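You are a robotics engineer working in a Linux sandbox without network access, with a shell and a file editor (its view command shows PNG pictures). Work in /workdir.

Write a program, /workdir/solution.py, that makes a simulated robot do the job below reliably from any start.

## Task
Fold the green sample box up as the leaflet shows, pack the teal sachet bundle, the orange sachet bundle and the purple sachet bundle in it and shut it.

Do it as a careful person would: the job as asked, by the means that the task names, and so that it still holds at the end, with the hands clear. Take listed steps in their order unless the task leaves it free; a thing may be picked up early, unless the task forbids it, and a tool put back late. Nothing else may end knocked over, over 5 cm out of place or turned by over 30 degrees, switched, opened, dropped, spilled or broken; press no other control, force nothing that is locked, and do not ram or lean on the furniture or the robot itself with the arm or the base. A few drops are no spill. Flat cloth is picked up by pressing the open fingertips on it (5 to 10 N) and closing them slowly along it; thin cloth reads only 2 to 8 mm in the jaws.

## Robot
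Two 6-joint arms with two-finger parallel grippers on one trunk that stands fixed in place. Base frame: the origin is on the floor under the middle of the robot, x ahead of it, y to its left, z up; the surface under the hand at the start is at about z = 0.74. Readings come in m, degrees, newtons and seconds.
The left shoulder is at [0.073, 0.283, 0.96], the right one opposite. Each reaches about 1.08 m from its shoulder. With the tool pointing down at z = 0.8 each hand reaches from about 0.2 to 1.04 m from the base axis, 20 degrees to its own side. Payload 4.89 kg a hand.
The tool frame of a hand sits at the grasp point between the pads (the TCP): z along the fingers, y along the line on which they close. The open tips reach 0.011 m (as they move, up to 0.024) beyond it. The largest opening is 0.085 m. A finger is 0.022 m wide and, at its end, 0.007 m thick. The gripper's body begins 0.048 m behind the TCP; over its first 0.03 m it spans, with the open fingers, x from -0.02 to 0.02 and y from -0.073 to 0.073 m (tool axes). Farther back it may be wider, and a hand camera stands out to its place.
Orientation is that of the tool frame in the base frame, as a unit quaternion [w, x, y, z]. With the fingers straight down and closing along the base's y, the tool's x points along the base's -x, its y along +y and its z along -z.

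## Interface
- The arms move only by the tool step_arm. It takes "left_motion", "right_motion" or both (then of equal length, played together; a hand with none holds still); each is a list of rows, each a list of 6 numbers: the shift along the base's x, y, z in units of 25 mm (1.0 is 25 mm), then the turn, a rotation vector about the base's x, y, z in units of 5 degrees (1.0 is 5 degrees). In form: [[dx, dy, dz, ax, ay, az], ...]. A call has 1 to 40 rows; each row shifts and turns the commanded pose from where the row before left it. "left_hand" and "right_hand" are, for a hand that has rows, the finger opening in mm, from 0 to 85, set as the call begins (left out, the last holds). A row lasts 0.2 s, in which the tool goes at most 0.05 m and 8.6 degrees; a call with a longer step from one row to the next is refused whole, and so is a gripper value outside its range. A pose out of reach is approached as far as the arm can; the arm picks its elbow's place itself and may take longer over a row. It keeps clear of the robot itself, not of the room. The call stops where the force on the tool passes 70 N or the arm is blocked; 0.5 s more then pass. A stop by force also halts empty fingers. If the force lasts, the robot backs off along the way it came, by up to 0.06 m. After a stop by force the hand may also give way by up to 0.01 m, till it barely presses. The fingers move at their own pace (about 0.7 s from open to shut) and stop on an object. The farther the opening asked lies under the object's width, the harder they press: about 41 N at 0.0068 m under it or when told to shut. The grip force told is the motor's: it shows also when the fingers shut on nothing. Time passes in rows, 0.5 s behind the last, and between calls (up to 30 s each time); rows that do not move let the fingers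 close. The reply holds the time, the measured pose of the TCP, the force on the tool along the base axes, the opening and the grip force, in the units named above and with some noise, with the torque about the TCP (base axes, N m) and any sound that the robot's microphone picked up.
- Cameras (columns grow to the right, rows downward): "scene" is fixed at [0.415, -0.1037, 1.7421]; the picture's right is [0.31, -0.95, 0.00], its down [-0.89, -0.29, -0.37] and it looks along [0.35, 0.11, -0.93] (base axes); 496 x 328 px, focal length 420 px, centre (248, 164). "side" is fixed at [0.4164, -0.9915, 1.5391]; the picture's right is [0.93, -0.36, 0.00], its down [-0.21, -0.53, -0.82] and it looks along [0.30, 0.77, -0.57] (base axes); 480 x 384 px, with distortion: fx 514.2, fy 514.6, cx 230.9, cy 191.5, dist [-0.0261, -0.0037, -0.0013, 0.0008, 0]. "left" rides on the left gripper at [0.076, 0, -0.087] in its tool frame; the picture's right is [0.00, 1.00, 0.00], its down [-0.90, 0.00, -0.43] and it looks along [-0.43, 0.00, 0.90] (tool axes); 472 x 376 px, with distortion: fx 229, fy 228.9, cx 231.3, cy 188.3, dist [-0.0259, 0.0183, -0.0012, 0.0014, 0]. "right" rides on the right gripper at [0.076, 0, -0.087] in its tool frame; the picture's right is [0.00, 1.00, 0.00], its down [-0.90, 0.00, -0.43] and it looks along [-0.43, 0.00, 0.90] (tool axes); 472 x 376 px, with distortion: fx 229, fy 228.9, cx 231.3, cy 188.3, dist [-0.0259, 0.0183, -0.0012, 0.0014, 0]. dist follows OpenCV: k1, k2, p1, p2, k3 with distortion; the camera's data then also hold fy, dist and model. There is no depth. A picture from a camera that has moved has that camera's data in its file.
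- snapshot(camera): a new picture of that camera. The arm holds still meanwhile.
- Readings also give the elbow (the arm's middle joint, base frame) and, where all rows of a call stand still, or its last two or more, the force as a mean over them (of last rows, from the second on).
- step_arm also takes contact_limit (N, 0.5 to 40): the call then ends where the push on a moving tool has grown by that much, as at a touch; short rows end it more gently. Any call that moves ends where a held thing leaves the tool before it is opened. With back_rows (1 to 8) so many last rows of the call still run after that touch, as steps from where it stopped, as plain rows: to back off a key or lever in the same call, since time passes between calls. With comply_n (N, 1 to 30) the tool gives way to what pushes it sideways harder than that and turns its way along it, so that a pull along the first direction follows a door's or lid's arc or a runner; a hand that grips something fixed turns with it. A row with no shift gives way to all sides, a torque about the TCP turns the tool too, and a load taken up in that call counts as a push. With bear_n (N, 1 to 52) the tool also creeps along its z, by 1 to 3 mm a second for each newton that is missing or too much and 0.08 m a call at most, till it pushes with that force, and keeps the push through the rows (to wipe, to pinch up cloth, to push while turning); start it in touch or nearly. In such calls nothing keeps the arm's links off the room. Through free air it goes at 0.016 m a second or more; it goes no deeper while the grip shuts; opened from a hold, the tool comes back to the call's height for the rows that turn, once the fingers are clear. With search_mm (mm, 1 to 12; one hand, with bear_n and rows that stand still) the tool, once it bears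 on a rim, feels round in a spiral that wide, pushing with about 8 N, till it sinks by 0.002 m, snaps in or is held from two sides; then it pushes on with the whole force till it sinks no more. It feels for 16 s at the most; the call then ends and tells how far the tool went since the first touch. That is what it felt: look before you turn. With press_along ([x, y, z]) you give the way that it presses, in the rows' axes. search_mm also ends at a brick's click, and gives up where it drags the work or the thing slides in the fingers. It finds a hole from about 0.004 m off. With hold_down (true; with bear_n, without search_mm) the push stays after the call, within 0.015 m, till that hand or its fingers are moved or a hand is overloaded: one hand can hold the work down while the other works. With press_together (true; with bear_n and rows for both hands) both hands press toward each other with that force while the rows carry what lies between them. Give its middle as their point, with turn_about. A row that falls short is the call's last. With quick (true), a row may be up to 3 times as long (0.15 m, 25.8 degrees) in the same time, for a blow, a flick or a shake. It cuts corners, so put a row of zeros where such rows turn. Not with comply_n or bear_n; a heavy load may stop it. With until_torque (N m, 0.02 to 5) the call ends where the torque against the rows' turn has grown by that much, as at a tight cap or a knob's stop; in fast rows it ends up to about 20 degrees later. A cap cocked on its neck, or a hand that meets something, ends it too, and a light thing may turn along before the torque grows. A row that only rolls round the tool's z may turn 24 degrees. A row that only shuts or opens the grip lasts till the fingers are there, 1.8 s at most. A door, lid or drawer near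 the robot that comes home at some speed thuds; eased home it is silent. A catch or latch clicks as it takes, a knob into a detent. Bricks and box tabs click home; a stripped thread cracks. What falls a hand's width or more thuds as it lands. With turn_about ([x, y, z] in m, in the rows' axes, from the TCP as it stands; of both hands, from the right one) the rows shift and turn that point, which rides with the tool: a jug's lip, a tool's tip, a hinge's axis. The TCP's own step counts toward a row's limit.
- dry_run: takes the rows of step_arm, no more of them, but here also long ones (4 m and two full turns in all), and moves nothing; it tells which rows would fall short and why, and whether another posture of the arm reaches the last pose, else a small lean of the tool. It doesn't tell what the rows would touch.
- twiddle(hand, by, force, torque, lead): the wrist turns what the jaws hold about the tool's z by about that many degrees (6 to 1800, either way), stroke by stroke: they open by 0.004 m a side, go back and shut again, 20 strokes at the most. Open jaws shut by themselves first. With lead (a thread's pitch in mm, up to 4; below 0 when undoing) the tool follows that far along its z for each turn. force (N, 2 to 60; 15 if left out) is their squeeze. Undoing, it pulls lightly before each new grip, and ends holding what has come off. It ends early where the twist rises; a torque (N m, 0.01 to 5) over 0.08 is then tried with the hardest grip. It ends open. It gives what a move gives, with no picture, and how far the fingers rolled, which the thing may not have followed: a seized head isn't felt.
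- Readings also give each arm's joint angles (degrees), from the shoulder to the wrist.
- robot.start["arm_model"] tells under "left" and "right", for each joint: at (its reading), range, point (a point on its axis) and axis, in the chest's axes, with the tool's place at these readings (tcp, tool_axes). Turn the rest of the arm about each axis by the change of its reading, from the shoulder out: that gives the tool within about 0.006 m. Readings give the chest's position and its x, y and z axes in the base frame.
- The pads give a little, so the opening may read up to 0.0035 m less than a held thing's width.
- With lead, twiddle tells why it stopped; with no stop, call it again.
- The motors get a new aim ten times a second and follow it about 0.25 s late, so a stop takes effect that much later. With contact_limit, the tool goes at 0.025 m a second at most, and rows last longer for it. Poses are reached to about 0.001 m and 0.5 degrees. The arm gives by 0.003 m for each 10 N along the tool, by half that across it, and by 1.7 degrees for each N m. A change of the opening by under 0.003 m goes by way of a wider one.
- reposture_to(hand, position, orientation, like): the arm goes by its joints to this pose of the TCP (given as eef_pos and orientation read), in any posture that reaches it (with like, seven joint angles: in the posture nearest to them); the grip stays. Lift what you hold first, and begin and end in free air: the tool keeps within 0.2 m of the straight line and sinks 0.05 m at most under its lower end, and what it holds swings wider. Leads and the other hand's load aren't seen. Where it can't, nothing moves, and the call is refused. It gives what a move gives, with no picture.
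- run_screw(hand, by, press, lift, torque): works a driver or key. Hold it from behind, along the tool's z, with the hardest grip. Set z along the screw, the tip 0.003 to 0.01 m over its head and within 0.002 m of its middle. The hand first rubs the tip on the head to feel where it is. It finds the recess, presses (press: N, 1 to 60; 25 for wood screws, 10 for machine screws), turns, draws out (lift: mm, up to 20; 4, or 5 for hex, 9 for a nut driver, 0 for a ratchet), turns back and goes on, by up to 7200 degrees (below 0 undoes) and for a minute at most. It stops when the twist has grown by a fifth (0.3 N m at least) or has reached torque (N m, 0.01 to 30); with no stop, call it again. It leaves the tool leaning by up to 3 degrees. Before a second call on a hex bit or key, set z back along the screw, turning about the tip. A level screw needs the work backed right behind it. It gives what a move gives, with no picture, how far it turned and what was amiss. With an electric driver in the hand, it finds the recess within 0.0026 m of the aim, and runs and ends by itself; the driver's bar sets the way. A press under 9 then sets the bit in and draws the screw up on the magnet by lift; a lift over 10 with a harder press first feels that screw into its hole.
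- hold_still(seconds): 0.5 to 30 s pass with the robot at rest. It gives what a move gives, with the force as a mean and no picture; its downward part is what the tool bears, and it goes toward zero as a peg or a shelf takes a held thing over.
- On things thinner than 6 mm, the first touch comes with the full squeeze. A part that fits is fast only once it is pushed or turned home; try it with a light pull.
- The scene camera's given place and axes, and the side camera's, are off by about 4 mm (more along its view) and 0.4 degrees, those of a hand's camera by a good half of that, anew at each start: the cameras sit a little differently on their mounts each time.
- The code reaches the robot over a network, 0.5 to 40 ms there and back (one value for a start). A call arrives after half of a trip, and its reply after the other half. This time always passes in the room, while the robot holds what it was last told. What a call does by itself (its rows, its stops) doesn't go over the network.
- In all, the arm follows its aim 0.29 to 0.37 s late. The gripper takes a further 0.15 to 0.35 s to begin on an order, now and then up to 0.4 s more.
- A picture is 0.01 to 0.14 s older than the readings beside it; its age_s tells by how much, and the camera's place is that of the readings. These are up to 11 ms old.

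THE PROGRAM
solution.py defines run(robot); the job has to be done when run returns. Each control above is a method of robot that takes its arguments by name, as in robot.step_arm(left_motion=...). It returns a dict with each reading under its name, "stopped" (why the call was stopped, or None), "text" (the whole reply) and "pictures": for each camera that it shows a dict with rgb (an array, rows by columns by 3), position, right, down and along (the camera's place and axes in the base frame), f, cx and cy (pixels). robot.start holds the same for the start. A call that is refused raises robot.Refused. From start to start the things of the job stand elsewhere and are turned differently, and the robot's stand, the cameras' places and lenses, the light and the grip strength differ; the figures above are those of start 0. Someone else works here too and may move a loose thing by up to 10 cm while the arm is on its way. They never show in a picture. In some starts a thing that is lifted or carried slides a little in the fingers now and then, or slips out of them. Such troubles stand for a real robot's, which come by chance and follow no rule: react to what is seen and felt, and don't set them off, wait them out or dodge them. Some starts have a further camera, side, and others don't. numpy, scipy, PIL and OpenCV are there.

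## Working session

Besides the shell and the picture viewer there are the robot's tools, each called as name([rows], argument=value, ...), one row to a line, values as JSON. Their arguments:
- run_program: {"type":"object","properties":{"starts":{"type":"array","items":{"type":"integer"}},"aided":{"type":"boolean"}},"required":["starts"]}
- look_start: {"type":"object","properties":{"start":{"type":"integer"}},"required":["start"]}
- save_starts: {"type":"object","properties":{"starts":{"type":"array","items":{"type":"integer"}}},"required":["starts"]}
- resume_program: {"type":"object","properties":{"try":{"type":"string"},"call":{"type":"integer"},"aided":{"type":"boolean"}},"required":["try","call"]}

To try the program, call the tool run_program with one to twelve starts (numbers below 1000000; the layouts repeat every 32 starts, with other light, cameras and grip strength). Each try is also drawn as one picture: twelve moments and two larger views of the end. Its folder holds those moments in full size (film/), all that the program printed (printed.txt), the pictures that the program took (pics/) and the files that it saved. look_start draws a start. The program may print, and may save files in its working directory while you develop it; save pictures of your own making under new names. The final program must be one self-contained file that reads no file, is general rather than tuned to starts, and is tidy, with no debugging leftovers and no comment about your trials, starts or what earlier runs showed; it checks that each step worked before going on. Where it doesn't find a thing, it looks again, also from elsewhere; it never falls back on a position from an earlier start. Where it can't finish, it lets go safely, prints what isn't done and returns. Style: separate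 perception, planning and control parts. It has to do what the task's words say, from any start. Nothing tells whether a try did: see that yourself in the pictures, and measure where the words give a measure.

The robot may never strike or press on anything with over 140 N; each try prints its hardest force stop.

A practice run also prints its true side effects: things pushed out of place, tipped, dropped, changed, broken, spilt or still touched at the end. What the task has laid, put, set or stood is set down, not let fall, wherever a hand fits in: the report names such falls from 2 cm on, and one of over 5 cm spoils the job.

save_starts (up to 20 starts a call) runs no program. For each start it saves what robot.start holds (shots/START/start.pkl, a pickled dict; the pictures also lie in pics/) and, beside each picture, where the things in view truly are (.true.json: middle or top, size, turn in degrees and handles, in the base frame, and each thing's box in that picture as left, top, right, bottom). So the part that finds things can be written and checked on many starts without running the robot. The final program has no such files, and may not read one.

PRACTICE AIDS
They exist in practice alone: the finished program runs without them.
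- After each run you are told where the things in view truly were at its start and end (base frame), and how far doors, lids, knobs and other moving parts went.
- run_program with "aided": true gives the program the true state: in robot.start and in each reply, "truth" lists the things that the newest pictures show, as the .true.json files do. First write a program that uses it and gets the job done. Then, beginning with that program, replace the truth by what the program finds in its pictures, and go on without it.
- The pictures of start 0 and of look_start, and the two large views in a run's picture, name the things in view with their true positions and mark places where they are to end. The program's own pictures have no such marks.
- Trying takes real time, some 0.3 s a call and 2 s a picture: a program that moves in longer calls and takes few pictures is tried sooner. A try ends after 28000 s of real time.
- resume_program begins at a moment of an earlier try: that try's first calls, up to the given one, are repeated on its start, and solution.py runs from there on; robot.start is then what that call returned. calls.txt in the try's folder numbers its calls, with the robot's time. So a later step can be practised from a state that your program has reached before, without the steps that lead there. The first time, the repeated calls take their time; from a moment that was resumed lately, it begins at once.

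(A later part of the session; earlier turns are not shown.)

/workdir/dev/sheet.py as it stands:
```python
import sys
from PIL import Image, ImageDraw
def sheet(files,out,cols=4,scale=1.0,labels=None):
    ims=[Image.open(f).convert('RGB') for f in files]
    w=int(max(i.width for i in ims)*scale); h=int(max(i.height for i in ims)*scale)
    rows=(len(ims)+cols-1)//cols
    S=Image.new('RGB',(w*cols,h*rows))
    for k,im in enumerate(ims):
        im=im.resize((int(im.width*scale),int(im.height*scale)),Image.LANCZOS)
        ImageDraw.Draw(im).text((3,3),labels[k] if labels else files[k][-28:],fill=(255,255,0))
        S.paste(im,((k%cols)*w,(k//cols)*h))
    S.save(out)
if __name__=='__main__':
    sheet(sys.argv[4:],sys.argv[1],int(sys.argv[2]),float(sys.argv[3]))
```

```bash
cd /workdir; cat src/g_packing.py src/h_job.py dev/tail.py dev/build.py
```

```text
# ======================================================================================
# Skills: the bundles
# ======================================================================================

CARRY = 32.0                              # of a bundle over the table: just clear of the others
SLOTS = {"teal": -44.0, "orange": 44.0}   # X of the first two; nearer the side walls there is no room for the hand


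def reach_over(bench, hand, tool, opening):
    """Brings an empty hand over a pose, round the lid if that stands up."""
    hover = tool.shifted(z=HOVER)
    ways = way_round(bench.stand(), tool.p, 170) if bench.box.angles["back"] > 10 and not bench.floor_under(tool.p) else []
    bench.hands.travel({hand: [Pose(way, hover.R) for way in ways] + [hover]}, grips={hand: opening})


def fetch(bench, colour, for_packing):
    """Takes a bundle, after a close look at it, and lifts it a little. Returns the grasp."""
    hands, grasp = bench.hands, None
    for _ in range(4):
        known, before = bench.bundles[colour], grasp
        grasp = plan_grasp(known, bench.others(colour), bench.box, for_packing)
        if not grasp:
            raise Mishap(f"the {colour} bundle cannot be taken where it lies")
        if before and before.hand != grasp.hand:
            bench.withdraw()
        reach_over(bench, grasp.hand, grasp.seat @ grasp.tool, grasp.opening)
        if colour not in bench.inspect_bundles(grasp.hand, known.p):
            raise Mishap(f"the {colour} bundle is no longer where it was")
        seen = bench.bundles[colour]
        swing = wrap(seen.yaw - known.yaw, 180)
        if np.linalg.norm(seen.p - known.p) < 12 and abs(swing) < 10:
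            break
    grasp.seat = lying(*seen.p, grasp.seat.yaw + swing)
    tool = grasp.seat @ grasp.tool
    hands.move(grasp.hand, tool.shifted(z=30), speed=20)
    if hands.move(grasp.hand, tool, speed=5, contact_limit=6):
        raise Mishap(f"the fingers did not get down beside the {colour} bundle")
    hands.grip(grasp.hand, 0)
    bench.mark(f"gripped {hands.opening(grasp.hand):.1f}", colour)
    check_grip(bench, colour, grasp)
    return grasp


def check_grip(bench, colour, grasp):
    if abs(bench.hands.opening(grasp.hand) - grasp.width + 1.5) > 4:
        raise Mishap(f"the {colour} bundle is not in the fingers")


def carry(bench, colour, grasp, seats, **how):
    if bench.hands.move(grasp.hand, *(seat @ grasp.tool for seat in seats), carrying=True, **how):
        raise Mishap(f"the {colour} bundle slipped out of the fingers")
    check_grip(bench, colour, grasp)


def set_down(bench, colour, grasp, seat, early=np.inf):
    """Lowers a bundle till it rests and lets it go; not, and returns False, if it rests earlier than allowed."""
    hands, tool = bench.hands, seat @ grasp.tool
    height = hands.touch_down(grasp.hand, tool, limit=4, carrying=True)
    bench.mark(f"set down {height:.1f}", colour)
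    check_grip(bench, colour, grasp)
    if height > early:
        return False
    hands.grip(grasp.hand, grasp.width + 5)
    hands.move(grasp.hand, tool.shifted(z=25), speed=10)
    hands.move(grasp.hand, tool.shifted(z=HOVER))
    bench.bundles[colour] = seat @ lying(0, 0, 0, 90 * (grasp.width == BUNDLE[1]))
    if colour not in bench.inspect_bundles(grasp.hand, seat.p):
        raise Mishap(f"the {colour} bundle does not lie where it was set down")
    return True


def park(bench, colour, keep_off):
    """Puts a bundle somewhere else on the table."""
    grasp = fetch(bench, colour, for_packing=False)
    seat = plan_parking(grasp, bench.others(colour), bench.box, bench.table, keep_off)
    carry(bench, colour, grasp, [grasp.seat.shifted(z=CARRY), seat.shifted(z=CARRY), seat.shifted(z=20)], speed=25)
    set_down(bench, colour, grasp, seat)


def pack(bench, colour, x):
    """Sets a bundle down in the box, across it."""
    grasp = fetch(bench, colour, for_packing=True)
    hand, box = grasp.hand, bench.box.pose
    over_wall = WALL + 14
    ways = [Pose(way, box.R) for way in way_round(box, grasp.seat.p, CARRY)[::-1]]
    if bench.floor_under(grasp.seat.p):
        ways = [grasp.seat.shifted(z=over_wall)]
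    carry(bench, colour, grasp, [grasp.seat.shifted(z=CARRY), *ways], speed=25)
    held, quality = fit_bundle(bench.eyes.shoot(hand)[0], colour, ways[-1].p, ways[-1].p[2] - TABLE_Z)
    slid = ways[-1].inverse()(held.p)[1] if quality > 0.75 else 0.0
    bench.mark(f"in hand {slid:.1f} {quality:.2f}", colour, held)
    seat = box @ Pose((x, -slid, CARD))
    beside = Pose((*(ways[-1].p + 0.3 * (seat.p - ways[-1].p))[:2], TABLE_Z + over_wall), box.R)
    if has_moved(bench.eyes.shoot("scene")[0], bench.box, bench.table):
        raise Mishap("the box is no longer where it was")
    carry(bench, colour, grasp, [beside, seat.shifted(z=over_wall - CARD), seat.shifted(z=32)], speed=22)
    if not set_down(bench, colour, grasp, seat, early=7):
        carry(bench, colour, grasp, [seat.shifted(z=over_wall - CARD), beside, ways[-1]], speed=22)
        raise Mishap(f"the {colour} bundle does not go in")


def gap_between(bench):
    """X of the middle of the gap between the first two bundles in the box, and its width."""
    faces_x = []
    for colour, x in SLOTS.items():
        corners = (bench.box.pose.inverse() @ bench.bundles[colour])([(*BUNDLE[:2] / 2 * signs, 0) for signs in product((-1, 1), repeat=2)])
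        faces_x.append(corners[:, 0].max() if x < 0 else corners[:, 0].min())
    return np.mean(faces_x), faces_x[1] - faces_x[0]


def spread(bench, hand):
    """Parts the first two bundles by opening the fingers between them, so far that the lid's wings still pass them."""
    R, middle = facing(0, 0, -14), gap_between(bench)[0]
    bench.go(hand, tips(middle, 0, 85, R), grip=0)
    bench.go(hand, tips(middle, 0, 33, R), speed=20)
    if bench.go(hand, tips(middle, 0, 11, R), speed=5, contact_limit=6):
        raise Mishap("the fingers did not get between the bundles")
    bench.go(hand, *[tips(0, 0, 11, R)] * 4, grip=57)
    bench.mark(f"spread {bench.hands.opening(hand):.1f}")
    bench.hands.grip(hand, 45, 2)
    bench.go(hand, tips(0, 0, 85, R))
    bench.inspect_bundles(hand, bench.box.pose.p)
# ======================================================================================
# The job
# ======================================================================================

def tried(bench, skill, *arguments):
    """Runs a skill; after a mishap the hands back off. Tells whether it ran to its end."""
    try:
        skill(bench, *arguments)
        return True
    except Mishap as mishap:
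        print(f"{skill.__name__}: {mishap}")
        bench.back_off()
        return False


def move_aside(bench, colours, keep_off):
    """Parks the first of these bundles that can be taken."""
    for colour in colours:
        if plan_grasp(bench.bundles[colour], bench.others(colour), bench.box, for_packing=False):
            if not tried(bench, park, colour, keep_off):
                bench.find_bundle(colour)
            return
    raise Unfinished(f"the {colours[0]} bundle cannot be taken where it lies")


def bring_to_edge(bench):
    """Slides the blank till its front wall juts out over the table's edge, with the bundles clear of it and in reach."""
    for _ in range(16):
        there = is_near(bench.box.pose, folding_edge(bench.table), 9, 25, 4)
        route, stroke = ([bench.box.pose], None) if there else plan_slide(bench.box.pose, bench.table, bench.bundles)
        keep_off = swept(route)
        awkward = in_the_way(bench.bundles, keep_off) + [
            colour for colour, pose in bench.bundles.items() if not plan_grasp(pose, bench.others(colour), bench.box, for_packing=True)]
        if awkward:
            move_aside(bench, awkward, keep_off)
        elif there:
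            return
        else:
            tried(bench, slide, stroke)
        bench.look()
    raise Unfinished("the blank does not get to the table's edge")


def bring_to_work_place(bench):
    for _ in range(TRIES):
        if is_near(bench.box.pose, work_place(bench.table), 22, 35, 7):
            return
        tried(bench, shift_box, work_place(bench.table))
        bench.look()
    raise Unfinished("the box does not get within reach")


def fold(bench, skill, arguments, expected, share=0.75, prepare=bring_to_work_place):
    """Repeats a fold till its creases are seen to keep a share of the expected angles."""
    for _ in range(TRIES):
        prepare(bench)
        tried(bench, skill, *arguments)
        bench.look(expected)
        if all(bench.box.angles[name] > share * angle for name, angle in expected.items() if angle > 0):
            return
    raise Unfinished(f"these creases do not stay folded: {', '.join(expected)}")


def fold_tray(bench):
    fold(bench, fold_front, (), {"front": 79}, prepare=bring_to_edge)
    fold(bench, lift_back, (), {"back": 52})
    fold(bench, fold_back, (), {"back": 93, "left back ear": -30, "right back ear": -30}, share=0.95)
    for hand in ("right", "left"):
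        fold(bench, fold_ears, (hand,), {f"{hand} front ear": 80, f"{hand} back ear": 80})
    for hand in ("right", "left"):
        shut = dict(zip(side_creases(hand), (90, 92, 87)))
        fold(bench, fold_side, (hand,), shut, share=0.85)
        shut.update({f"{hand} front ear": 89, f"{hand} back ear": 89})
        bench.box.angles.update(shut)
        bench.locked.update(shut)


def is_packed(bench, colour):
    x, y, _ = np.abs(bench.box.pose.inverse()(bench.bundles[colour].p))
    return x < 75 and y < 20


def pack_bundles(bench):
    for colour in COLOURS:
        for _ in range(2 * TRIES):
            bring_to_work_place(bench)
            if colour not in SLOTS and gap_between(bench)[1] < 69:
                tried(bench, spread, "right")
                continue
            packed = tried(bench, pack, colour, SLOTS.get(colour) or gap_between(bench)[0])
            bench.look()
            if packed and is_packed(bench, colour):
                break
            bench.find_bundle(colour)
        else:
            raise Unfinished(f"the {colour} bundle is not in the box")


def shut_box(bench):
    for hand in ("left", "right"):
        fold(bench, fold_wing, (hand,), {f"{hand} wing": 85}, share=0.85)
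    fold(bench, fold_flap, (), {"flap": 55}, share=0.6)
    bring_to_work_place(bench)
    tried(bench, shut_lid)
    bench.look({"lid": 90, "flap": 90})
    if bench.box.angles["lid"] < 84:
        raise Unfinished("the lid does not stay shut")


def run(robot):
    bench = Bench(robot)
    stages = {"finding the things": Bench.survey, "folding the box": fold_tray, "packing the bundles": pack_bundles, "shutting the box": shut_box}
    for number, stage in enumerate(stages.values()):
        try:
            stage(bench)
        except (Unfinished, Mishap, robot.Refused) as trouble:
            print(f"Not done: {', '.join(list(stages)[number:])} ({trouble})")
            with suppress(Mishap, robot.Refused):
                bench.back_off()
            return
    print("The box is folded, packed and shut.")
# ---- dev harness
import pickle,time,traceback
np.set_printoptions(precision=1,suppress=True,linewidth=220)
import builtins
QUIET=False
def print(*a):
    builtins.print(*a,file=open('log.txt','a'))
    if not QUIET or not str(a[0]).lstrip().startswith('#'): builtins.print(*a)
def ab(n): return ''.join(w[0] for w in n.split()) if ' ' in n else n
def key(n): return n[17:].replace('lid wing','wing').replace('wall top','top').replace(' wall','').replace('tuck flap','flap')
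class Spy:
    def __init__(s,robot):
        s._r=robot; s.start=robot.start; s.Refused=robot.Refused; s.ang=dict.fromkeys(CREASES,0.); s.fresh=set(); s.things={}; s.n=0; s.shots=[]; s.kind=''; s.note(robot.start,'')
    def note(s,r,kind):
        s.last=r
        if not(kind==s.kind=='snapshot'): s.fresh=set(); s.seen={}
        s.kind=kind
        for t in r.get('truth',()):
            s.things[t['name']]=t; s.seen[t['name']]=t
            if 'now' in t: s.ang[key(t['name'])]=t['now']; s.fresh.add(key(t['name']))
        if kind=='snapshot': s.shots=s.shots[-8:]+list(r['pictures'].items())
        for l in r.get('text','').split('\n'):
            if any(w in l.lower() for w in('short','heard')): print(f'   #{s.n} TEXT',l[:200])
        if r.get('stopped') and "as much as was asked" not in r["stopped"]: print(f'   #{s.n} STOP',r['stopped'][:90])
        return r
    def __getattr__(s,k):
        f=getattr(s._r,k)
        def g(*a,**kw): s.n+=1; return s.note(f(*a,**kw),k)
        return g
    def pose(s):
        b=s.things['green sample box']; A=[(0,0)]; B=[b['centre'][:2]]
        for t in s.seen.values():
            if 'now' in t and key(t['name']) in('front','back','left outer','right outer'): A.append(PANELS[key(t['name'])].pivot); B.append(t['pivot'][:2])
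        A=np.array(A,float); B=np.array(B)*1000; yaw=b['yaw']
        if len(A)>2:
            a=A-A.mean(0); c=B-B.mean(0); y=np.degrees(np.arctan2((a[:,0]*c[:,1]-a[:,1]*c[:,0]).sum(),(a*c).sum())); yaw+=np.clip(wrap(y-yaw),-.5,.5)
        return lying(*(B-A@turn(Z_AXIS,yaw)[:2,:2].T).mean(0),740,yaw)
NET=True
def mark(j,tag,colour=None,pose=None):
    r=j.hands.robot; B=j.box.pose; head=f'#{r.n} {j.hands.reply["time"]:.0f}s {tag}'; aided='green sample box' in r.things
    if tag.split()[0] in getattr(j,'shoot',()):
        for c in getattr(j,'cams',CAMERAS): r.snapshot(camera=c)
    if tag in('look','survey'):
        T=Box(r.pose(),dict(r.ang)) if aided else j.box; d=B.inverse()(T.pose.p)[:2]; dy=wrap(T.pose.yaw-B.yaw)
        P=[Picture(n,x,j.eyes.mounts[n]) for n,x in r.shots[-3:]]
        print(head.upper(),f'{B.p[:2]} {B.yaw:.1f} err{d} {dy:.1f} ov{overlap(P,j.box):.2f}',' '.join(f'{ab(k)}={j.box.angles[k]:.0f}/{v:.0f}'+('' if k in r.fresh else '?') for k,v in T.angles.items() if max(abs(v),abs(j.box.angles[k]))>4 and k not in j.locked),f'cpu{time.process_time():.0f}')
        if tag=='survey': print('   edge',j.table.edge,{c:(p.p[:2],(p.p[:2]-np.array(r.things[c+' sachet bundle']['centre'][:2])*1000) if aided else 0) for c,p in j.bundles.items()})
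        tup=lambda p:(p.p,p.R)
        pickle.dump(dict(shots=r.shots[-3:],mounts={k:tup(m) for k,m in j.eyes.mounts.items()},box=(tup(B),j.box.angles),true=(tup(T.pose),T.angles,r.fresh),locked=j.locked,bundles={c:tup(p) for c,p in j.bundles.items()},table=vars(j.table),ask=getattr(j,'ask',None)),open(f'state_{r.n:03d}.pkl','wb'))
        if NET and aided:
            bad=[k for k in r.fresh if abs(T.angles[k]-j.box.angles[k])>18 and k not in j.locked]
            if bad or np.abs(d).max()>6 or abs(dy)>3: print('   !!!! NET',bad); j.box=Box(T.pose,{k:T.angles[k] if k in r.fresh else j.box.angles[k] for k in CREASES})
        return
    if not aided: print(head,'FL',B.R.T@j.hands.force('left'),'FR',B.R.T@j.hands.force('right')); return
    if colour:
        t=r.things[colour+' sachet bundle']; c=np.array(t['centre'])*1000
        print(head,'true in box',B.inverse()(c),f"yaw{wrap(t['yaw']-B.yaw-90,180):.0f} t{t['tilt']}",f"err{(pose.p+(0,0,11)-c)} {wrap(pose.yaw-t['yaw'],180):.0f}" if pose else ''); return
    b=r.things['green sample box']; d=B.inverse()(np.array(b['centre'])*1000)-[0,0,1.5]
    print(head,f'd{d} yaw{wrap(b["yaw"]-B.yaw):.0f} t{b["tilt"]}',' '.join(f'{ab(k)}={v:.0f}' for k,v in r.ang.items() if abs(v)>2.5 and k in r.fresh and k not in j.locked),'FL',B.R.T@j.hands.force('left'),'FR',B.R.T@j.hands.force('right'),f"sp{getattr(j.hands,'spare',999):.0f}"); j.hands.spare=999
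Bench.mark=mark
_look=Bench.look
def look_(j,expected=()):
    j.ask=((j.box.pose.p,j.box.pose.R),dict(j.box.angles),expected); _look(j,expected)
Bench.look=look_
def restore(robot,path,n=None):
    """bench as saved at a look"""
    d=pickle.load(open(path,'rb')); r=Spy(robot); r.n=n or int(path[-7:-4])
    if 'left_eef_pos' not in r.start: r.start={**r.start,**robot.hold_still(seconds=.5)}; r.n+=1
    j=Bench(r); j.eyes.mounts={k:Pose(*m) for k,m in d['mounts'].items()}
    j.box=Box(Pose(*d['box'][0]),d['box'][1]); j.locked=d['locked']; j.bundles={c:Pose(*p) for c,p in d['bundles'].items()}
    j.table=Table.__new__(Table); vars(j.table).update(d['table']); return j
_run=run
def run(robot):
    global QUIET; QUIET=True; _run(Spy(robot))
import glob,sys,re
FILES=sorted(glob.glob('/workdir/src/*.py'))
def source(): return '\n\n'.join(open(f).read() for f in FILES)
def module():
    import types; m=types.ModuleType('sol'); sys.modules['sol']=m
    for f in FILES+['/workdir/dev/tail.py']: exec(compile(open(f).read(),f,'exec'),m.__dict__)
    return m
def final(): return ''.join(l for l in source().splitlines(True) if not re.match(r'\s*(self|bench)\.mark\(',l) and not l.rstrip().endswith('# dev'))
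if __name__=='__main__':
    if len(sys.argv)>1: text=source()+'\n\n'+open('/workdir/dev/tail.py').read()+(sys.stdin.read() if sys.argv[1]=='-' else '')
    else: text=final()
    compile(text,'solution.py','exec'); open('/workdir/solution.py','w').write(text)
```

```bash
cd /workdir; ls runs | tail -20; ls runs/044*/ runs/044*/pics | head -80; cat runs/044*/log.txt; ls pics
```

```text
032_start22
033_start22
034_start22
035_start22
036_start2
036_start26
036_start9
037_start0
037_start12
037_start2
037_start22
038_start0
038_start12
038_start2
039_start0
040_start0
041_start0
042_start0
043_start0
044_start0
runs/044_start0/:
calls.txt
film
film.png
log.txt
pics
printed.txt
solution.py
state_065.pkl
state_080.pkl
state_103.pkl
state_127.pkl
state_148.pkl
state_169.pkl
state_210.pkl

runs/044_start0/pics:
075_right.json
075_right.png
077_scene.json
077_scene.png
078_left.json
078_left.png
079_right.json
079_right.png
083_scene.json
083_scene.png
096_scene.json
096_scene.png
097_left.json
097_left.png
098_right.json
098_right.png
101_scene.json
101_scene.png
123_scene.json
123_scene.png
124_left.json
124_left.png
125_right.json
125_right.png
128_scene.json
128_scene.png
134_side.json
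134_side.png
135_left.json
135_left.png
140_side.json
140_side.png
141_left.json
141_left.png
149_scene.json
149_scene.png
150_left.json
150_left.png
151_right.json
151_right.png
154_scene.json
154_scene.png
173_scene.json
173_scene.png
174_left.json
174_left.png
175_right.json
175_right.png
178_scene.json
178_scene.png
196_scene.json
196_scene.png
197_left.json
197_left.png
198_right.json
198_right.png
202_scene.json
202_scene.png
210_side.json
210_side.png
211_left.json
211_left.png
215_side.json
#65 97S LOOK [644.9 -35.4] -91.7 err[-0.1  0.9] 0.2 ov0.96  cpu2
#74 124s front bent d[ 0.5  3.1 -0.5] yaw1 t0 front=136 lfe=-3 rfe=-3 FL [-1.4 -4.7 34. ] FR [-0.3 -5.4  1.7] sp189
#80 133S LOOK [647.5 -36.1] -91.3 err[-0.1  0.9] -0.0 ov0.96 front=79/78 cpu4
#85 144s pinched 2.8 d[-0.1 -2.5 -0.5] yaw0 t0 front=78 FL [0.1 0.3 0.1] FR [ 0.1  0.  -0.1] sp117
#86 146s lifted d[-1.2  2.5 81.5] yaw0 t0 front=50 FL [0.2 0.1 0.4] FR [ 0.2  0.1 -0.3] sp290
#88 151s set down d[-2.1 -1.5 14.5] yaw1 t14 front=76 FL [-1.8 -0.2  0.7] FR [ 1.2 -0.3  0.2] sp114
#94 162s held d[-8.  -3.6 -0.5] yaw4 t0 front=75 back=9 lid=6 FL [-4.1 -5.  27.5] FR [ 1.5  0.7 -1.1] sp255
#96 172s back up d[-8.1 -2.6 -0.5] yaw4 t0 front=75 back=98 lid=8 FL [-4.2 -4.8 32.9] FR [-0.2  0.9  0.3] sp112
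#103 181S LOOK [643.5 -27.6] -87.4 err[0.4 0.8] -0.1 ov0.94 front=76/75? back=52/52? cpu5
#110 201s b inward d[0.4 0.4 0.5] yaw0 t0 front=75 back=135 FL [ 2.8 -4.6 33.7] FR [-0.1 -0.3  3.4] sp112
#116 210s b bent [-0.4  6.9  4.7] d[ 0.4  0.4 -0.5] yaw-1 t0 front=75 back=147 lbe=-25 rbe=-25 FL [ 2.2 -4.1 35.5] FR [ 1.2  1.1 14. ] sp188
   #122 STOP stopped in row 3 (left hand): the held thing left the tool; the commanded pose is now the 
#127 223S LOOK [642.9 -27.8] -87.8 err[-0.   1.1] -0.1 ov0.95 front=77/75? back=87/86? lbe=-12/-10 rbe=-11/-10 cpu9
#136 249s right front ear d[ 0.3  2.1 -0.5] yaw-0 t0 front=71 back=86 lbe=-10 rfe=139 rbe=-10 FL [-3.9 -7.2 34.1] FR [0.3 0.7 0.5] sp187
#140 265s right back ear d[-2.7  2.2 -0.5] yaw-0 t0 front=71 back=78 lbe=-10 rfe=80 rbe=129 FL [-4.3 -3.8 33.3] FR [ 0.7 -0.3  0. ] sp289
   #143 STOP stopped in row 3 (left hand): the held thing left the tool; the commanded pose is now the 
#148 275S LOOK [644.2 -24.9] -87.7 err[0.2 0.8] -0.2 ov0.93 front=73/71? back=78/78? lbe=-10/-10 rfe=81/80 rbe=79/74 cpu12
#157 302s left front ear d[-0.8  0.8 -0.5] yaw-0 t0 front=66 back=78 lfe=140 lbe=-10 rfe=80 rbe=74 FL [-0.5  0.5  0.2] FR [ 3.  -6.8 35.1] sp210
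#161 318s left back ear d[10.2  1.4 -0.5] yaw-0 t0 front=66 back=88 lfe=81 lbe=121 lw=-4 rfe=80 rbe=74 FL [-15.2   0.7  -1.4] FR [11.7  0.2 34. ] sp293
   #164 STOP stopped in row 3 (right hand): the held thing left the tool; the commanded pose is now the
#169 328S LOOK [644.7 -34.2] -88.0 err[-0.2  0.7] -0.2 ov0.94 front=68/66? back=86/86? lfe=81/81 lbe=79/69 rfe=82/80 rbe=79/74 cpu15
#175 342s pinched 2.7 d[-0.1  3.3  0.5] yaw-0 t1 front=67 back=85 lfe=81 lbe=69 rfe=80 FL [0.1 0.  0.1] FR [ 0.   0.  -0.1] sp231
#178 347s under d[-2.2 -0.6 65.5] yaw-0 t2 front=60 back=84 lfe=81 lbe=69 rfe=80 rbe=74 FL [ 0.7 -1.3 -0.6] FR [0.2 0.5 0.3] sp323
#180 352s raised d[-1.2 -0.6 -0.5] yaw-0 t0 front=89 back=77 lfe=81 lbe=69 rfe=88 rbe=85 ro=76 rt=7 ri=6 FL [-0.1 -1.   6.4] FR [2.4 0.  0.1] sp250
#184 360s top bent d[-3.2  0.4 -0.5] yaw1 t0 front=89 back=80 lfe=81 lbe=69 rfe=96 rbe=100 ro=91 rt=80 ri=15 FL [-5.1 -0.3  5.8] FR [ 4.5 -1.  10.3] sp347
#189 370s over d[-1.2 -0.6  0.5] yaw-0 t0 front=89 back=77 lfe=81 lbe=69 rfe=89 rbe=89 ro=87 rt=53 ri=5 FL [ 0.4 -1.6  6.2] FR [0.2 1.  0.5] sp326
#190 372s straddle d[-1.2 -0.6  0.5] yaw-0 t0 front=89 back=78 lfe=81 lbe=69 rfe=89 rbe=91 ro=88 rt=75 ri=35 FL [1.7 1.  4.6] FR [ 0.4 -1.3  2.5] sp289
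   #194 STOP stopped in row 4 (right hand): the held thing left the tool; the commanded pose is now the
#195 376s down d[-0.2 -0.7  0.5] yaw-0 t0 front=89 back=78 lfe=81 lbe=69 rfe=89 rbe=89 ro=89 rt=67 ri=91 FL [ 0.1 -0.   0.7] FR [-1.   0.7  1.8] sp269
#196 378s squeezed 9.2 d[ 0.8 -0.7  0.5] yaw-0 t0 front=89 back=79 lfe=81 lbe=69 rfe=90 rbe=90 ro=90 rt=67 ri=113 FL [2.4 0.4 0.8] FR [-1.4 -0.5  2. ] sp271
#201 385s seated d[-3.2 -0.6  0.5] yaw1 t0 front=89 back=80 lfe=81 lbe=69 rfe=81 rbe=75 ro=28 rt=76 ri=46 FL [-3.6 -0.3  0.7] FR [ 6.1 -1.3 11.1] sp264
#210 392S LOOK [620.7  -7.7] -80.3 err[0.6 0.4] -0.2 ov0.95 front=80/78? back=77/77 lfe=81/81 lbe=74/69 rfe=83/80 rbe=76/74 ro=45/42 rt=-4/34 ri=81/45 cpu24
   !!!! NET ['right top', 'right inner']
```

```bash
cd /workdir; cat src/b_perception.py
```

```text
# ======================================================================================
# Perception
# ======================================================================================

HUES = {"green": (120, 172), "teal": (172, 202), "orange": (5, 42), "purple": (232, 290)}
CAMERAS = ("scene", "left", "right")
CELL = 4.0                                # of the maps of the table
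MAP_X, MAP_Y = np.arange(420, 1300, CELL), np.arange(-680, 680, CELL)
MAP_POINTS = np.stack([*np.meshgrid(MAP_X, MAP_Y, indexing="ij"), np.full((len(MAP_X), len(MAP_Y)), TABLE_Z)], axis=-1)
RIMS = {name: panel.rim(5.0) for name, panel in PANELS.items()}


def cell_of(points):
    """Column and row of points in the maps of the table."""
    return (np.asarray(points)[..., 1::-1] - (MAP_Y[0], MAP_X[0])) / CELL


def sample(image, pixels):
    """The image's values at (column, row) pairs, which form a 2D array; zero outside it."""
    return cv2.remap(image.astype(np.float32), pixels.astype(np.float32), None, cv2.INTER_LINEAR)


def disc(radius):
    return cv2.getStructuringElement(cv2.MORPH_ELLIPSE, (2 * radius + 1,) * 2)


def grown(mask, radius):
    return cv2.dilate(mask.astype(np.uint8), disc(radius)) > 0


def shrunk(mask, radius):
    return ~grown(~mask, radius)


def filled(polygons, shape):
    mask = np.zeros(shape[:2], np.uint8)
    for polygon in polygons:
        cv2.fillConvexPoly(mask, np.round(np.clip(polygon, -5000, 5000) * 8).astype(np.int32), 1, shift=3)
    return mask > 0


def faces(box, eye):
    """For each panel its placement and the height on the flat blank of the face that is turned to the eye."""
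    return {name: (placed, CARD * (placed.inverse()(eye)[2] > CARD / 2)) for name, placed in box.placements().items()}


def face_corners(box, eye):
    return [placed(raised(PANELS[name].outline, z)) for name, (placed, z) in faces(box, eye).items()]


class Picture:
    """A camera picture without distortion, with colours that are scaled to make the table white."""

    def __init__(self, name, data, mount):
        self.name = name
        self.K = np.array([[data["f"], 0, data["cx"]], [0, data.get("fy", data["f"]), data["cy"]], [0, 0, 1]])
        axes = Rotation.from_matrix(np.c_[data["right"], data["down"], data["along"]]).as_matrix()
        self.camera = Pose(np.array(data["position"]) * 1000, axes) @ mount
        rgb = cv2.undistort(np.asarray(data["rgb"], np.float32), self.K, np.array(data.get("dist", [0.0] * 5), float))
        self.rgb = rgb / self._table_colour(rgb)
        self.hue, self.saturation, self.value = cv2.split(cv2.cvtColor(self.rgb, cv2.COLOR_RGB2HSV))
        self.green = self.coloured("green")
        self.hidden = grown(shrunk((self.value < 0.24) & ~self.green, 3), 7) & ~self.green

    def _table_colour(self, rgb):
        seen = self.from_above(rgb)[(MAP_X > 680) & (MAP_X < 1000)].reshape(-1, 3)
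        plain = seen[(seen.min(axis=1) > 70) & (seen.min(axis=1) > 0.62 * seen.max(axis=1))]
        return np.median(plain if len(plain) > 50 else rgb.reshape(-1, 3), axis=0).astype(np.float32) + 1

    def coloured(self, colour):
        low, high = HUES[colour]
        return (self.hue > low) & (self.hue < high) & (self.saturation > 0.3) & (self.saturation * self.value > 0.06)

    def bare_table(self):
        return (self.saturation < 0.13) & (self.rgb[..., 2] < 1.1 * self.rgb[..., 0]) & (self.value > 0.5)

    def project(self, points, mount=Pose()):
        seen = (self.camera @ mount).inverse()(points) @ self.K.T
        return seen[..., :2] / np.maximum(seen[..., 2:], 1.0)

    def locate(self, pixels, z):
        """The points at a height that are seen at these pixels."""
        rays = raised(pixels, 1.0) @ np.linalg.inv(self.K).T @ self.camera.R.T
        return self.camera.p + rays * (z - self.camera.p[2]) / np.minimum(rays[:, 2:], -1e-3)

    def from_above(self, image, height=0.0):
        return sample(image, self.project(MAP_POINTS + (0, 0, height)))

    def evidence(self):
        """Positive where the box is seen, negative where something else is, zero where the view is blocked."""
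        return np.where(self.hidden, 0.0, np.where(self.green, 1.0, -1.0))

    def silhouette(self, box):
        return filled([self.project(corners) for corners in face_corners(box, self.camera.p)], self.rgb.shape)

    def contour_matches(self, box, reach):
        """Pairs points on the outline of a supposed box with the nearby places where the green ends.

        Returns their panels, their places on the flat blank, the pixels found and the outline's normals.
        """
        panels, flat, pixels, normals = [], [], [], []
        for name, (placed, z) in faces(box, self.camera.p).items():
            points, outward = RIMS[name]
            at, out, on = (self.project(placed(raised(points + shift, z))) for shift in (0, outward, outward[:, ::-1] * (1, -1)))
            normal = (on - at)[:, ::-1] * (1, -1)
            normal *= np.sign(np.sum(normal * (out - at), axis=1, keepdims=True)) / (np.linalg.norm(normal, axis=1, keepdims=True) + 1e-9)
            panels += [name] * len(points)
            flat.append(raised(points, z))
            pixels.append(at)
            normals.append(normal)
        panels, flat, pixels, normals = np.array(panels), np.vstack(flat), np.vstack(pixels), np.vstack(normals)

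        def across(image, offsets):
            return sample(image, pixels[:, None] + np.asarray(offsets)[..., None] * normals[:, None])

        drawn = across(self.silhouette(box), [-2, 2, 4, reach + 2]) > 0.5
        offsets = np.arange(-reach, reach + 0.1, 0.5)
        greenness = self.rgb[..., 1] - self.rgb[..., 0]
        fall = across(greenness, offsets - 1) - across(greenness, offsets + 1)
        fall *= (across(self.green, offsets - 2) > 0.5) & (across(~self.green & ~self.hidden, offsets + 2.5) > 0.5)
        found = offsets[np.argmax(fall * (1 - 0.4 * np.abs(offsets) / reach), axis=1)][:, None]
        fine = found + np.arange(-2, 2.1, 0.5)
        slope = np.maximum(across(greenness, fine - 0.5) - across(greenness, fine + 0.5), 0) ** 2 + 1e-9
        found = np.sum(slope * fine, axis=1) / np.sum(slope, axis=1)
        good = drawn[:, 0] & ~drawn[:, 1:].any(axis=1) & (fall.max(axis=1) > 0.06)
        return panels[good], flat[good], (pixels + found[:, None] * normals)[good], normals[good]


def search_box(pictures, box, yaws):
    """The box, with its creases as they are, at the place and at that of the yaws which the pictures bear out best."""
    views = [(picture.camera.p, picture.from_above(picture.evidence())) for picture in pictures]
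    half, best = 90, (-np.inf, None)
    for yaw in yaws:
        turned = Box(lying(*box.pose.p, yaw), box.angles)
        score = 0
        for eye, evidence in views:
            shadows = [eye + (corners - eye) * (eye[2] - TABLE_Z) / (eye[2] - corners[:, 2:]) for corners in face_corners(turned, eye)]
            stamp = filled([cell_of(shadow) - cell_of(box.pose.p) + half for shadow in shadows], (2 * half + 1,) * 2)
            score = score + cv2.filter2D(evidence, -1, stamp.astype(np.float32), borderType=cv2.BORDER_CONSTANT)
        if score.max() > best[0]:
            best = score.max(), lying(*MAP_POINTS[np.unravel_index(score.argmax(), score.shape)], yaw)
    return Box(best[1], box.angles)


def fit_box(pictures, box, creases=(), cameras=(), reaches=(12, 7, 4, 3)):
    """Adjusts the box's place, some of its creases and the mounts of some cameras till its outline fits the pictures.

    Returns the box and, by camera, the correction of its mount.
    """
    spread = np.array([100.0, 100.0, 30.0] + [3.0] * len(creases) + [1.0, 1.0, 1.0, 0.12, 0.12, 0.12] * len(cameras))

    def changed(change):
        bends, shifts = change[3:3 + len(creases)], change[3 + len(creases):].reshape(-1, 6)
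        moved = Box(lying(*(box.pose.p + (*change[:2], 0)), box.pose.yaw + change[2]), box.angles)
        return (moved.with_angles({name: box.angles[name] + bend for name, bend in zip(creases, bends)}),
                {name: Pose(shift[:3], turn(shift[3:], 1)) for name, shift in zip(cameras, shifts)})

    def misses(change, matches):
        supposed, mounts = changed(change)
        placed, parts = supposed.placements(), [change / spread]
        for picture, (panels, flat, pixels, normals) in zip(pictures, matches):
            points = np.empty_like(flat)
            for name in set(panels):
                points[panels == name] = placed[name](flat[panels == name])
            miss = np.sum((picture.project(points, mounts.get(picture.name, Pose())) - pixels) * normals, axis=1)
            parts.append(miss / (1 + (miss / tolerance) ** 2) ** 0.4)
        return np.concatenate(parts)

    change = np.zeros(len(spread))
    for reach in reaches:
        tolerance = reach / 4
        matches = [picture.contour_matches(changed(change)[0], reach) for picture in pictures]
        change = least_squares(misses, change, args=(matches,), max_nfev=8, diff_step=None, x_scale="jac").x
    return changed(change)


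def agreement(pictures, box):
    """Pixels in which the pictures bear a supposed box out, less those in which they speak against it."""
    return sum(picture.evidence()[picture.silhouette(box)].sum() for picture in pictures)


class Table:
    """The table's near edge, and how far each place on it is from its other edges and from fixed things."""

    def __init__(self, pictures, box, bundles):
        rises = [np.diff(picture.from_above(picture.value), axis=0) *
                 (picture.from_above(grown(picture.green | picture.hidden, 4))[1:] == 0) *
                 (picture.from_above(np.ones_like(picture.value))[:-1] == 1) for picture in pictures]
        rise = np.clip(rises, -0.15, 0.15)[..., np.abs(MAP_Y) < 450].sum(axis=(0, 2))
        self.edge = MAP_X[np.argmax(rise[MAP_X[1:] < 850])] + CELL / 2

        votes = sum(picture.from_above(np.where(picture.hidden, 0, np.where(picture.bare_table(), 1.0, -0.6)))
                    for picture in pictures)
        loose = filled([cell_of(corners) for corners in face_corners(box, box.pose.p)], votes.shape)
        for pose in bundles.values():
            loose |= np.linalg.norm(MAP_POINTS - pose.p, axis=-1) < 70
        free = (votes > 0) | grown(loose, 2) | (MAP_POINTS[..., 0] < self.edge + 20)
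        free = grown(shrunk(grown(free, 2), 12), 10)
        _, regions = cv2.connectedComponents(free.astype(np.uint8))
        self.room = cv2.distanceTransform((regions == regions[0, 0]).astype(np.uint8), cv2.DIST_L2, 5) * CELL

    def clearance(self, points):
        column, row = np.moveaxis(np.round(cell_of(points)).astype(int), -1, 0)
        return self.room[np.clip(row, 0, len(MAP_X) - 1), np.clip(column, 0, len(MAP_Y) - 1)]


def spot_bundle(pictures, colour):
    """Roughly where the pictures show a patch of a bundle's size and colour on the table or the box, or None."""
    patch, ring = disc(7).astype(np.float32), (disc(24) - np.pad(disc(17), 7)).astype(np.float32)
    scores = []
    for picture in pictures:
        def share(mask, kernel):
            return cv2.filter2D(picture.from_above(mask, BUNDLE[2]), -1, kernel / kernel.sum(), borderType=cv2.BORDER_CONSTANT)

        coloured = picture.coloured(colour)
        scores.append(np.maximum(share(coloured, patch) - 4 * share(coloured, ring), 0) *
                      share(picture.bare_table() | picture.green, ring) ** 2)
    best = np.unravel_index(np.sum(scores, axis=0).argmax(), scores[0].shape)
    return MAP_POINTS[best] if max(score[best] for score in scores) > 0.1 else None


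def fit_bundle(picture, colour, near, floor=0.0):
    """The pose of a bundle that lies flat near a point, and how well the picture fits that, from 0 to 1."""
    span = np.arange(-100.0, 101.0)
    points = np.stack([*np.meshgrid(span, span, indexing="ij"), np.zeros((len(span),) * 2)], axis=-1)
    top = points + (*near[:2], TABLE_Z + floor + BUNDLE[2])
    chroma = sample(picture.coloured(colour) * picture.saturation * picture.value, picture.project(top))

    def best_of(yaws):
        results = []
        for yaw in yaws:
            along, across = np.abs(np.moveaxis(points[45:-45, 45:-45] @ turn(Z_AXIS, yaw), -1, 0)[:2])
            printed = np.clip(np.min([BUNDLE[0] / 2 - 1.5 - along, BUNDLE[1] / 2 - 1.5 - across, along - 7], axis=0), 0, 1)
            score = cv2.matchTemplate(chroma, printed.astype(np.float32), cv2.TM_CCORR) / np.linalg.norm(printed)
            row, column = np.unravel_index(score.argmax(), score.shape)
            seen = np.linalg.norm(chroma[row:row + len(printed), column:column + len(printed)])
            results.append((score.max(), score.max() / (seen + 1e-6), lying(*top[row + 55, column + 55, :2], TABLE_Z + floor, yaw)))
        return max(results, key=lambda result: result[0])

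    rough = best_of(range(0, 180, 6))[2].yaw
    _, quality, pose = best_of(rough + np.arange(-4, 5))
    return pose, quality


def overlap(pictures, box):
    """How alike the green in the pictures and a supposed box are, from 0 to 1."""
    common = either = 0
    for picture in pictures:
        drawn = picture.silhouette(box)
        common += np.sum(drawn & picture.green)
        either += np.sum(drawn & ~picture.hidden | grown(drawn, 15) & picture.green)
    return common / max(either, 1)


def has_moved(picture, box, table):
    """Whether a picture shows green over the table where a supposed box is not."""
    stray = picture.from_above(picture.green & ~grown(picture.silhouette(box), 4)) > 0.5
    return np.sum(shrunk(stray, 1) & (table.room > 10)) * CELL ** 2 > 800


class Eyes:
    """Takes pictures and keeps the corrections of the hand cameras' mounts."""

    def __init__(self, robot):
        self.robot = robot
        self.mounts = {}

    def shoot(self, *cameras):
        return [Picture(name, self.robot.snapshot(camera=name)["pictures"][name], self.mounts.get(name, Pose()))
                for name in cameras]

    def calibrate(self, pictures, blank):
        """Corrects the mounts, and the pictures, from several views of the flat blank; returns the blank."""
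        blank, self.mounts = fit_box(pictures, blank, cameras=CAMERAS, reaches=(7, 4, 3))
        for picture in pictures:
            picture.camera = picture.camera @ self.mounts[picture.name]
        return blank


def find_blank(pictures):
    """The flat blank, wherever it lies, or None."""
    blank = fit_box(pictures, search_box(pictures, Box(lying(800, 0, TABLE_Z, 0)), range(0, 360, 6)))[0]
    return blank if overlap(pictures, blank) > 0.7 else None


def find_box(pictures, expected, bent, doubtful):
    """The box as the pictures show it, or None. Bent creases are measured; doubtful ones may be at any angle."""
    def merit(supposed):
        return agreement(pictures, supposed)

    box = fit_box(pictures, expected, bent)[0]
    if overlap(pictures, box) < 0.85:
        found = search_box(pictures, expected, expected.pose.yaw + np.arange(-48, 49, 6))
        box = max(box, fit_box(pictures, found, bent)[0], key=merit)
    for name in 2 * list(doubtful):
        other = max((box.with_angles({name: angle}) for angle in range(-50 * ("ear" in name), 121, 10)), key=merit)
        if merit(other) > merit(box) + 100:
            box = fit_box(pictures, other, bent)[0]
    return box if overlap(pictures, box) > 0.6 else None
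```

```bash
cd /workdir; ls start0/pics; python3 dev/sheet.py /tmp/s.png 3 1.0 runs/044_start0/pics/210_side.png runs/044_start0/pics/211_left.png runs/044_start0/pics/215_side.png; ls runs/044_start0/pics | tail -22; cat runs/044_start0/calls.txt | tail -40 | cut -c1-150
```

```text
000_left.json
000_left.png
000_right.json
000_right.png
000_scene.json
000_scene.png
000_side.json
000_side.png
210_side.json
210_side.png
211_left.json
211_left.png
215_side.json
215_side.png
216_left.json
216_left.png
221_side.json
221_side.png
222_left.json
222_left.png
233_side.json
233_side.png
234_left.json
234_left.png
239_scene.json
239_scene.png
240_left.json
240_left.png
241_right.json
241_right.png
171 336.8 s step_arm
172 338.6 s step_arm
173 338.6 s snapshot
174 340.1 s step_arm
175 342.1 s step_arm
176 343.4 s step_arm
177 345.5 s step_arm
178 346.7 s step_arm
179 348.9 s step_arm
180 351.9 s step_arm
181 352.0 s snapshot
182 352.0 s snapshot
183 356.4 s step_arm
184 360.0 s hold_still
185 360.0 s snapshot
186 360.1 s snapshot
187 363.5 s step_arm
188 366.5 s step_arm
189 369.7 s step_arm
190 372.3 s step_arm
191 372.4 s snapshot
192 372.4 s snapshot
193 373.8 s step_arm
194 375.3 s step_arm
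195 376.1 s step_arm
196 378.1 s step_arm
197 379.7 s step_arm
198 380.7 s step_arm
199 382.1 s step_arm
200 383.2 s step_arm
201 385.4 s step_arm
202 385.4 s snapshot
203 385.5 s snapshot
204 386.5 s step_arm
205 387.9 s step_arm
206 388.9 s step_arm
207 391.7 s step_arm
208 391.8 s snapshot
209 391.9 s snapshot
210 391.9 s snapshot
```

View /workdir/runs/044_start0/film.png

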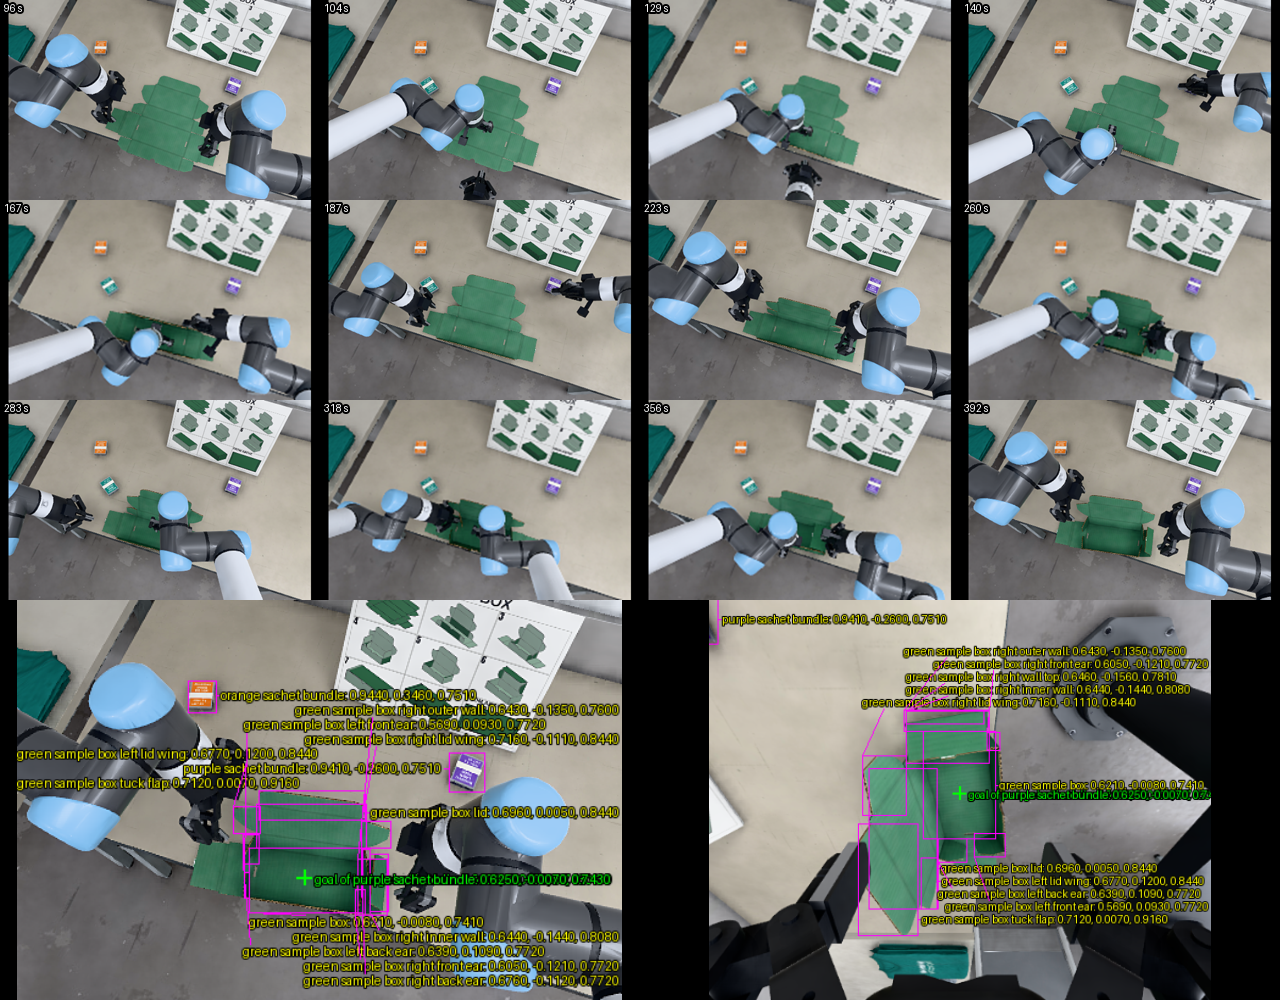

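```bash
cd /workdir; for f in runs/0[12]*/printed.txt runs/03*/printed.txt runs/03*/log.txt runs/04*/log.txt; do if grep -q -i -E "click" $f; then echo "== $f"; grep -i -B5 -A1 -E "click" $f | cut -c1-190 | head -16; fi; done 2>/dev/null | head -150
```

```text
== runs/027_start22/printed.txt
#6 298s before d[ 0.1  0.3 -0.5] yaw-0 t0 front=90 back=82 lfe=80? lbe=76? rfe=89 ro=90 rt=78 ri=101 FL [ 0.   0.  -0.2] FR [-0.1 -0.2  0.1]
[103.6   0.   59. ]
   TEXT heard: click
left_elbow: [0.2152, 0.4016, 1.3546]
--
right_joint angles: [16.0, 40.7, 0.0, 83.3, 123.9, 90.0, 14.4]
right_elbow: [0.3244, -0.3359, 1.2824]
right joints allow a turn about the tool's z of: [160.0, -190.0]
chest position: [-0.0005, 0.0001, 0.9601]
chest axes: [[1.0, 0.0, 0.0005], [0.0, 1.0, -0.0001], [-0.0005, 0.0001, 1.0]]
heard: click
['stopped', 'text', 'time', 'left_eef_pos', 'left_orientation', 'left_force', 'left_mean force', 'left_moment', 'left_opening', 'left_grasp_force', 'left_joint angles', 'left_elbow', 'right_
== runs/028_start22/printed.txt
   STOP stopped in row 4 (right hand): the held thing left the tool; the commanded pose is now the measured one
#35 248s down d[ 0.1 -0.3 -0.5] yaw0 t0 front=79? back=69? lfe=78 lbe=75 rfe=89 rbe=89 ro=89 rt=98 ri=57 FL [-1.1  0.3  3.3] FR [1.1 0.5 3.3]
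#37 250s squeezed d[ 3.1 -0.3 -0.5] yaw0 t0 front=79? back=69? lfe=74 lbe=71 rfe=89 rbe=89 ro=89 rt=74 ri=98 FL [-1.  -0.7  6.2] FR [2.2 0.4 4.8]
#38 252s down d[ 3.1 -0.3 -0.5] yaw0 t0 front=79? back=69? lfe=74 lbe=71 rfe=90 rbe=90 ro=90 rt=78 ri=77 FL [-1.2  0.4  6.1] FR [ 3.9 -0.1  3.7]
#40 253s squeezed d[ 0.1  0.7 -0.5] yaw0 t0 front=79? back=69? lfe=77 lbe=74 rfe=90 rbe=90 ro=90 rt=71 ri=109 FL [-1.1 -0.1  5.8] FR [ 1.1 -0.4  2.5]
   TEXT heard: click
#45 261s seated d[ 0.1  0.7 -0.5] yaw0 t0 front=79? back=69? lfe=76 lbe=73 rfe=90 rbe=90 ro=90 rt=89 ri=90 FL [-0.5  1.4  2.1] FR [ 0.9 -4.3 17.4]
--
#61 294s held d[0.2 1.4 0.5] yaw0 t0 front=88 back=84? lfe=83 lbe=79 lo=43 lt=49 rfe=89 rbe=89 ro=89 rt=89 ri=91 FL [0.2 0.4 0.1] FR [ 0.7 -0.   3.7]
#64 299s over d[0.1 0.4 0.5] yaw0 t0 front=88 back=84? lfe=89 lbe=89 lo=88 lt=55 rfe=89 rbe=89? ro=89 rt=89 ri=91 FL [-1.   0.3  1.6] FR [ 0.9 -0.7  1.6]
#66 301s straddle d[-0.9  0.5  0.5] yaw0 t0 front=88 back=84? lfe=90 lbe=90 lo=90 lt=91 li=14 rfe=89 rbe=89? ro=89 rt=89 ri=91 FL [-0.6 -0.7  2.9] FR [-0.6  0.4  2.8]
#68 304s down d[-0.9  0.5  0.5] yaw0 t0 front=88 back=84? lfe=90 lbe=90 lo=90 lt=92 li=65 rfe=89 rbe=89? ro=89 rt=89 ri=91 FL [ 0.8 -0.3  2.5] FR [-2.  -0.8  2.8]
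#70 306s squeezed d[0.1 0.4 0.5] yaw0 t0 front=88 back=84? lfe=90 lbe=90 lo=90 lt=70 li=110 rfe=89 rbe=89? ro=89 rt=89 ri=91 FL [-1.4  0.5  2.9] FR [ 2.9 -0.9  2.2]
   TEXT heard: click
#75 313s seated d[-0.9  0.5  0.5] yaw0 t0 front=88 back=84? lfe=90 lbe=90 lo=90 lt=91 li=88 rfe=89 rbe=89? ro=89 rt=89 ri=91 FL [-0.1 -5.4 16.8] FR [-0.9  1.3 -0.4]
```

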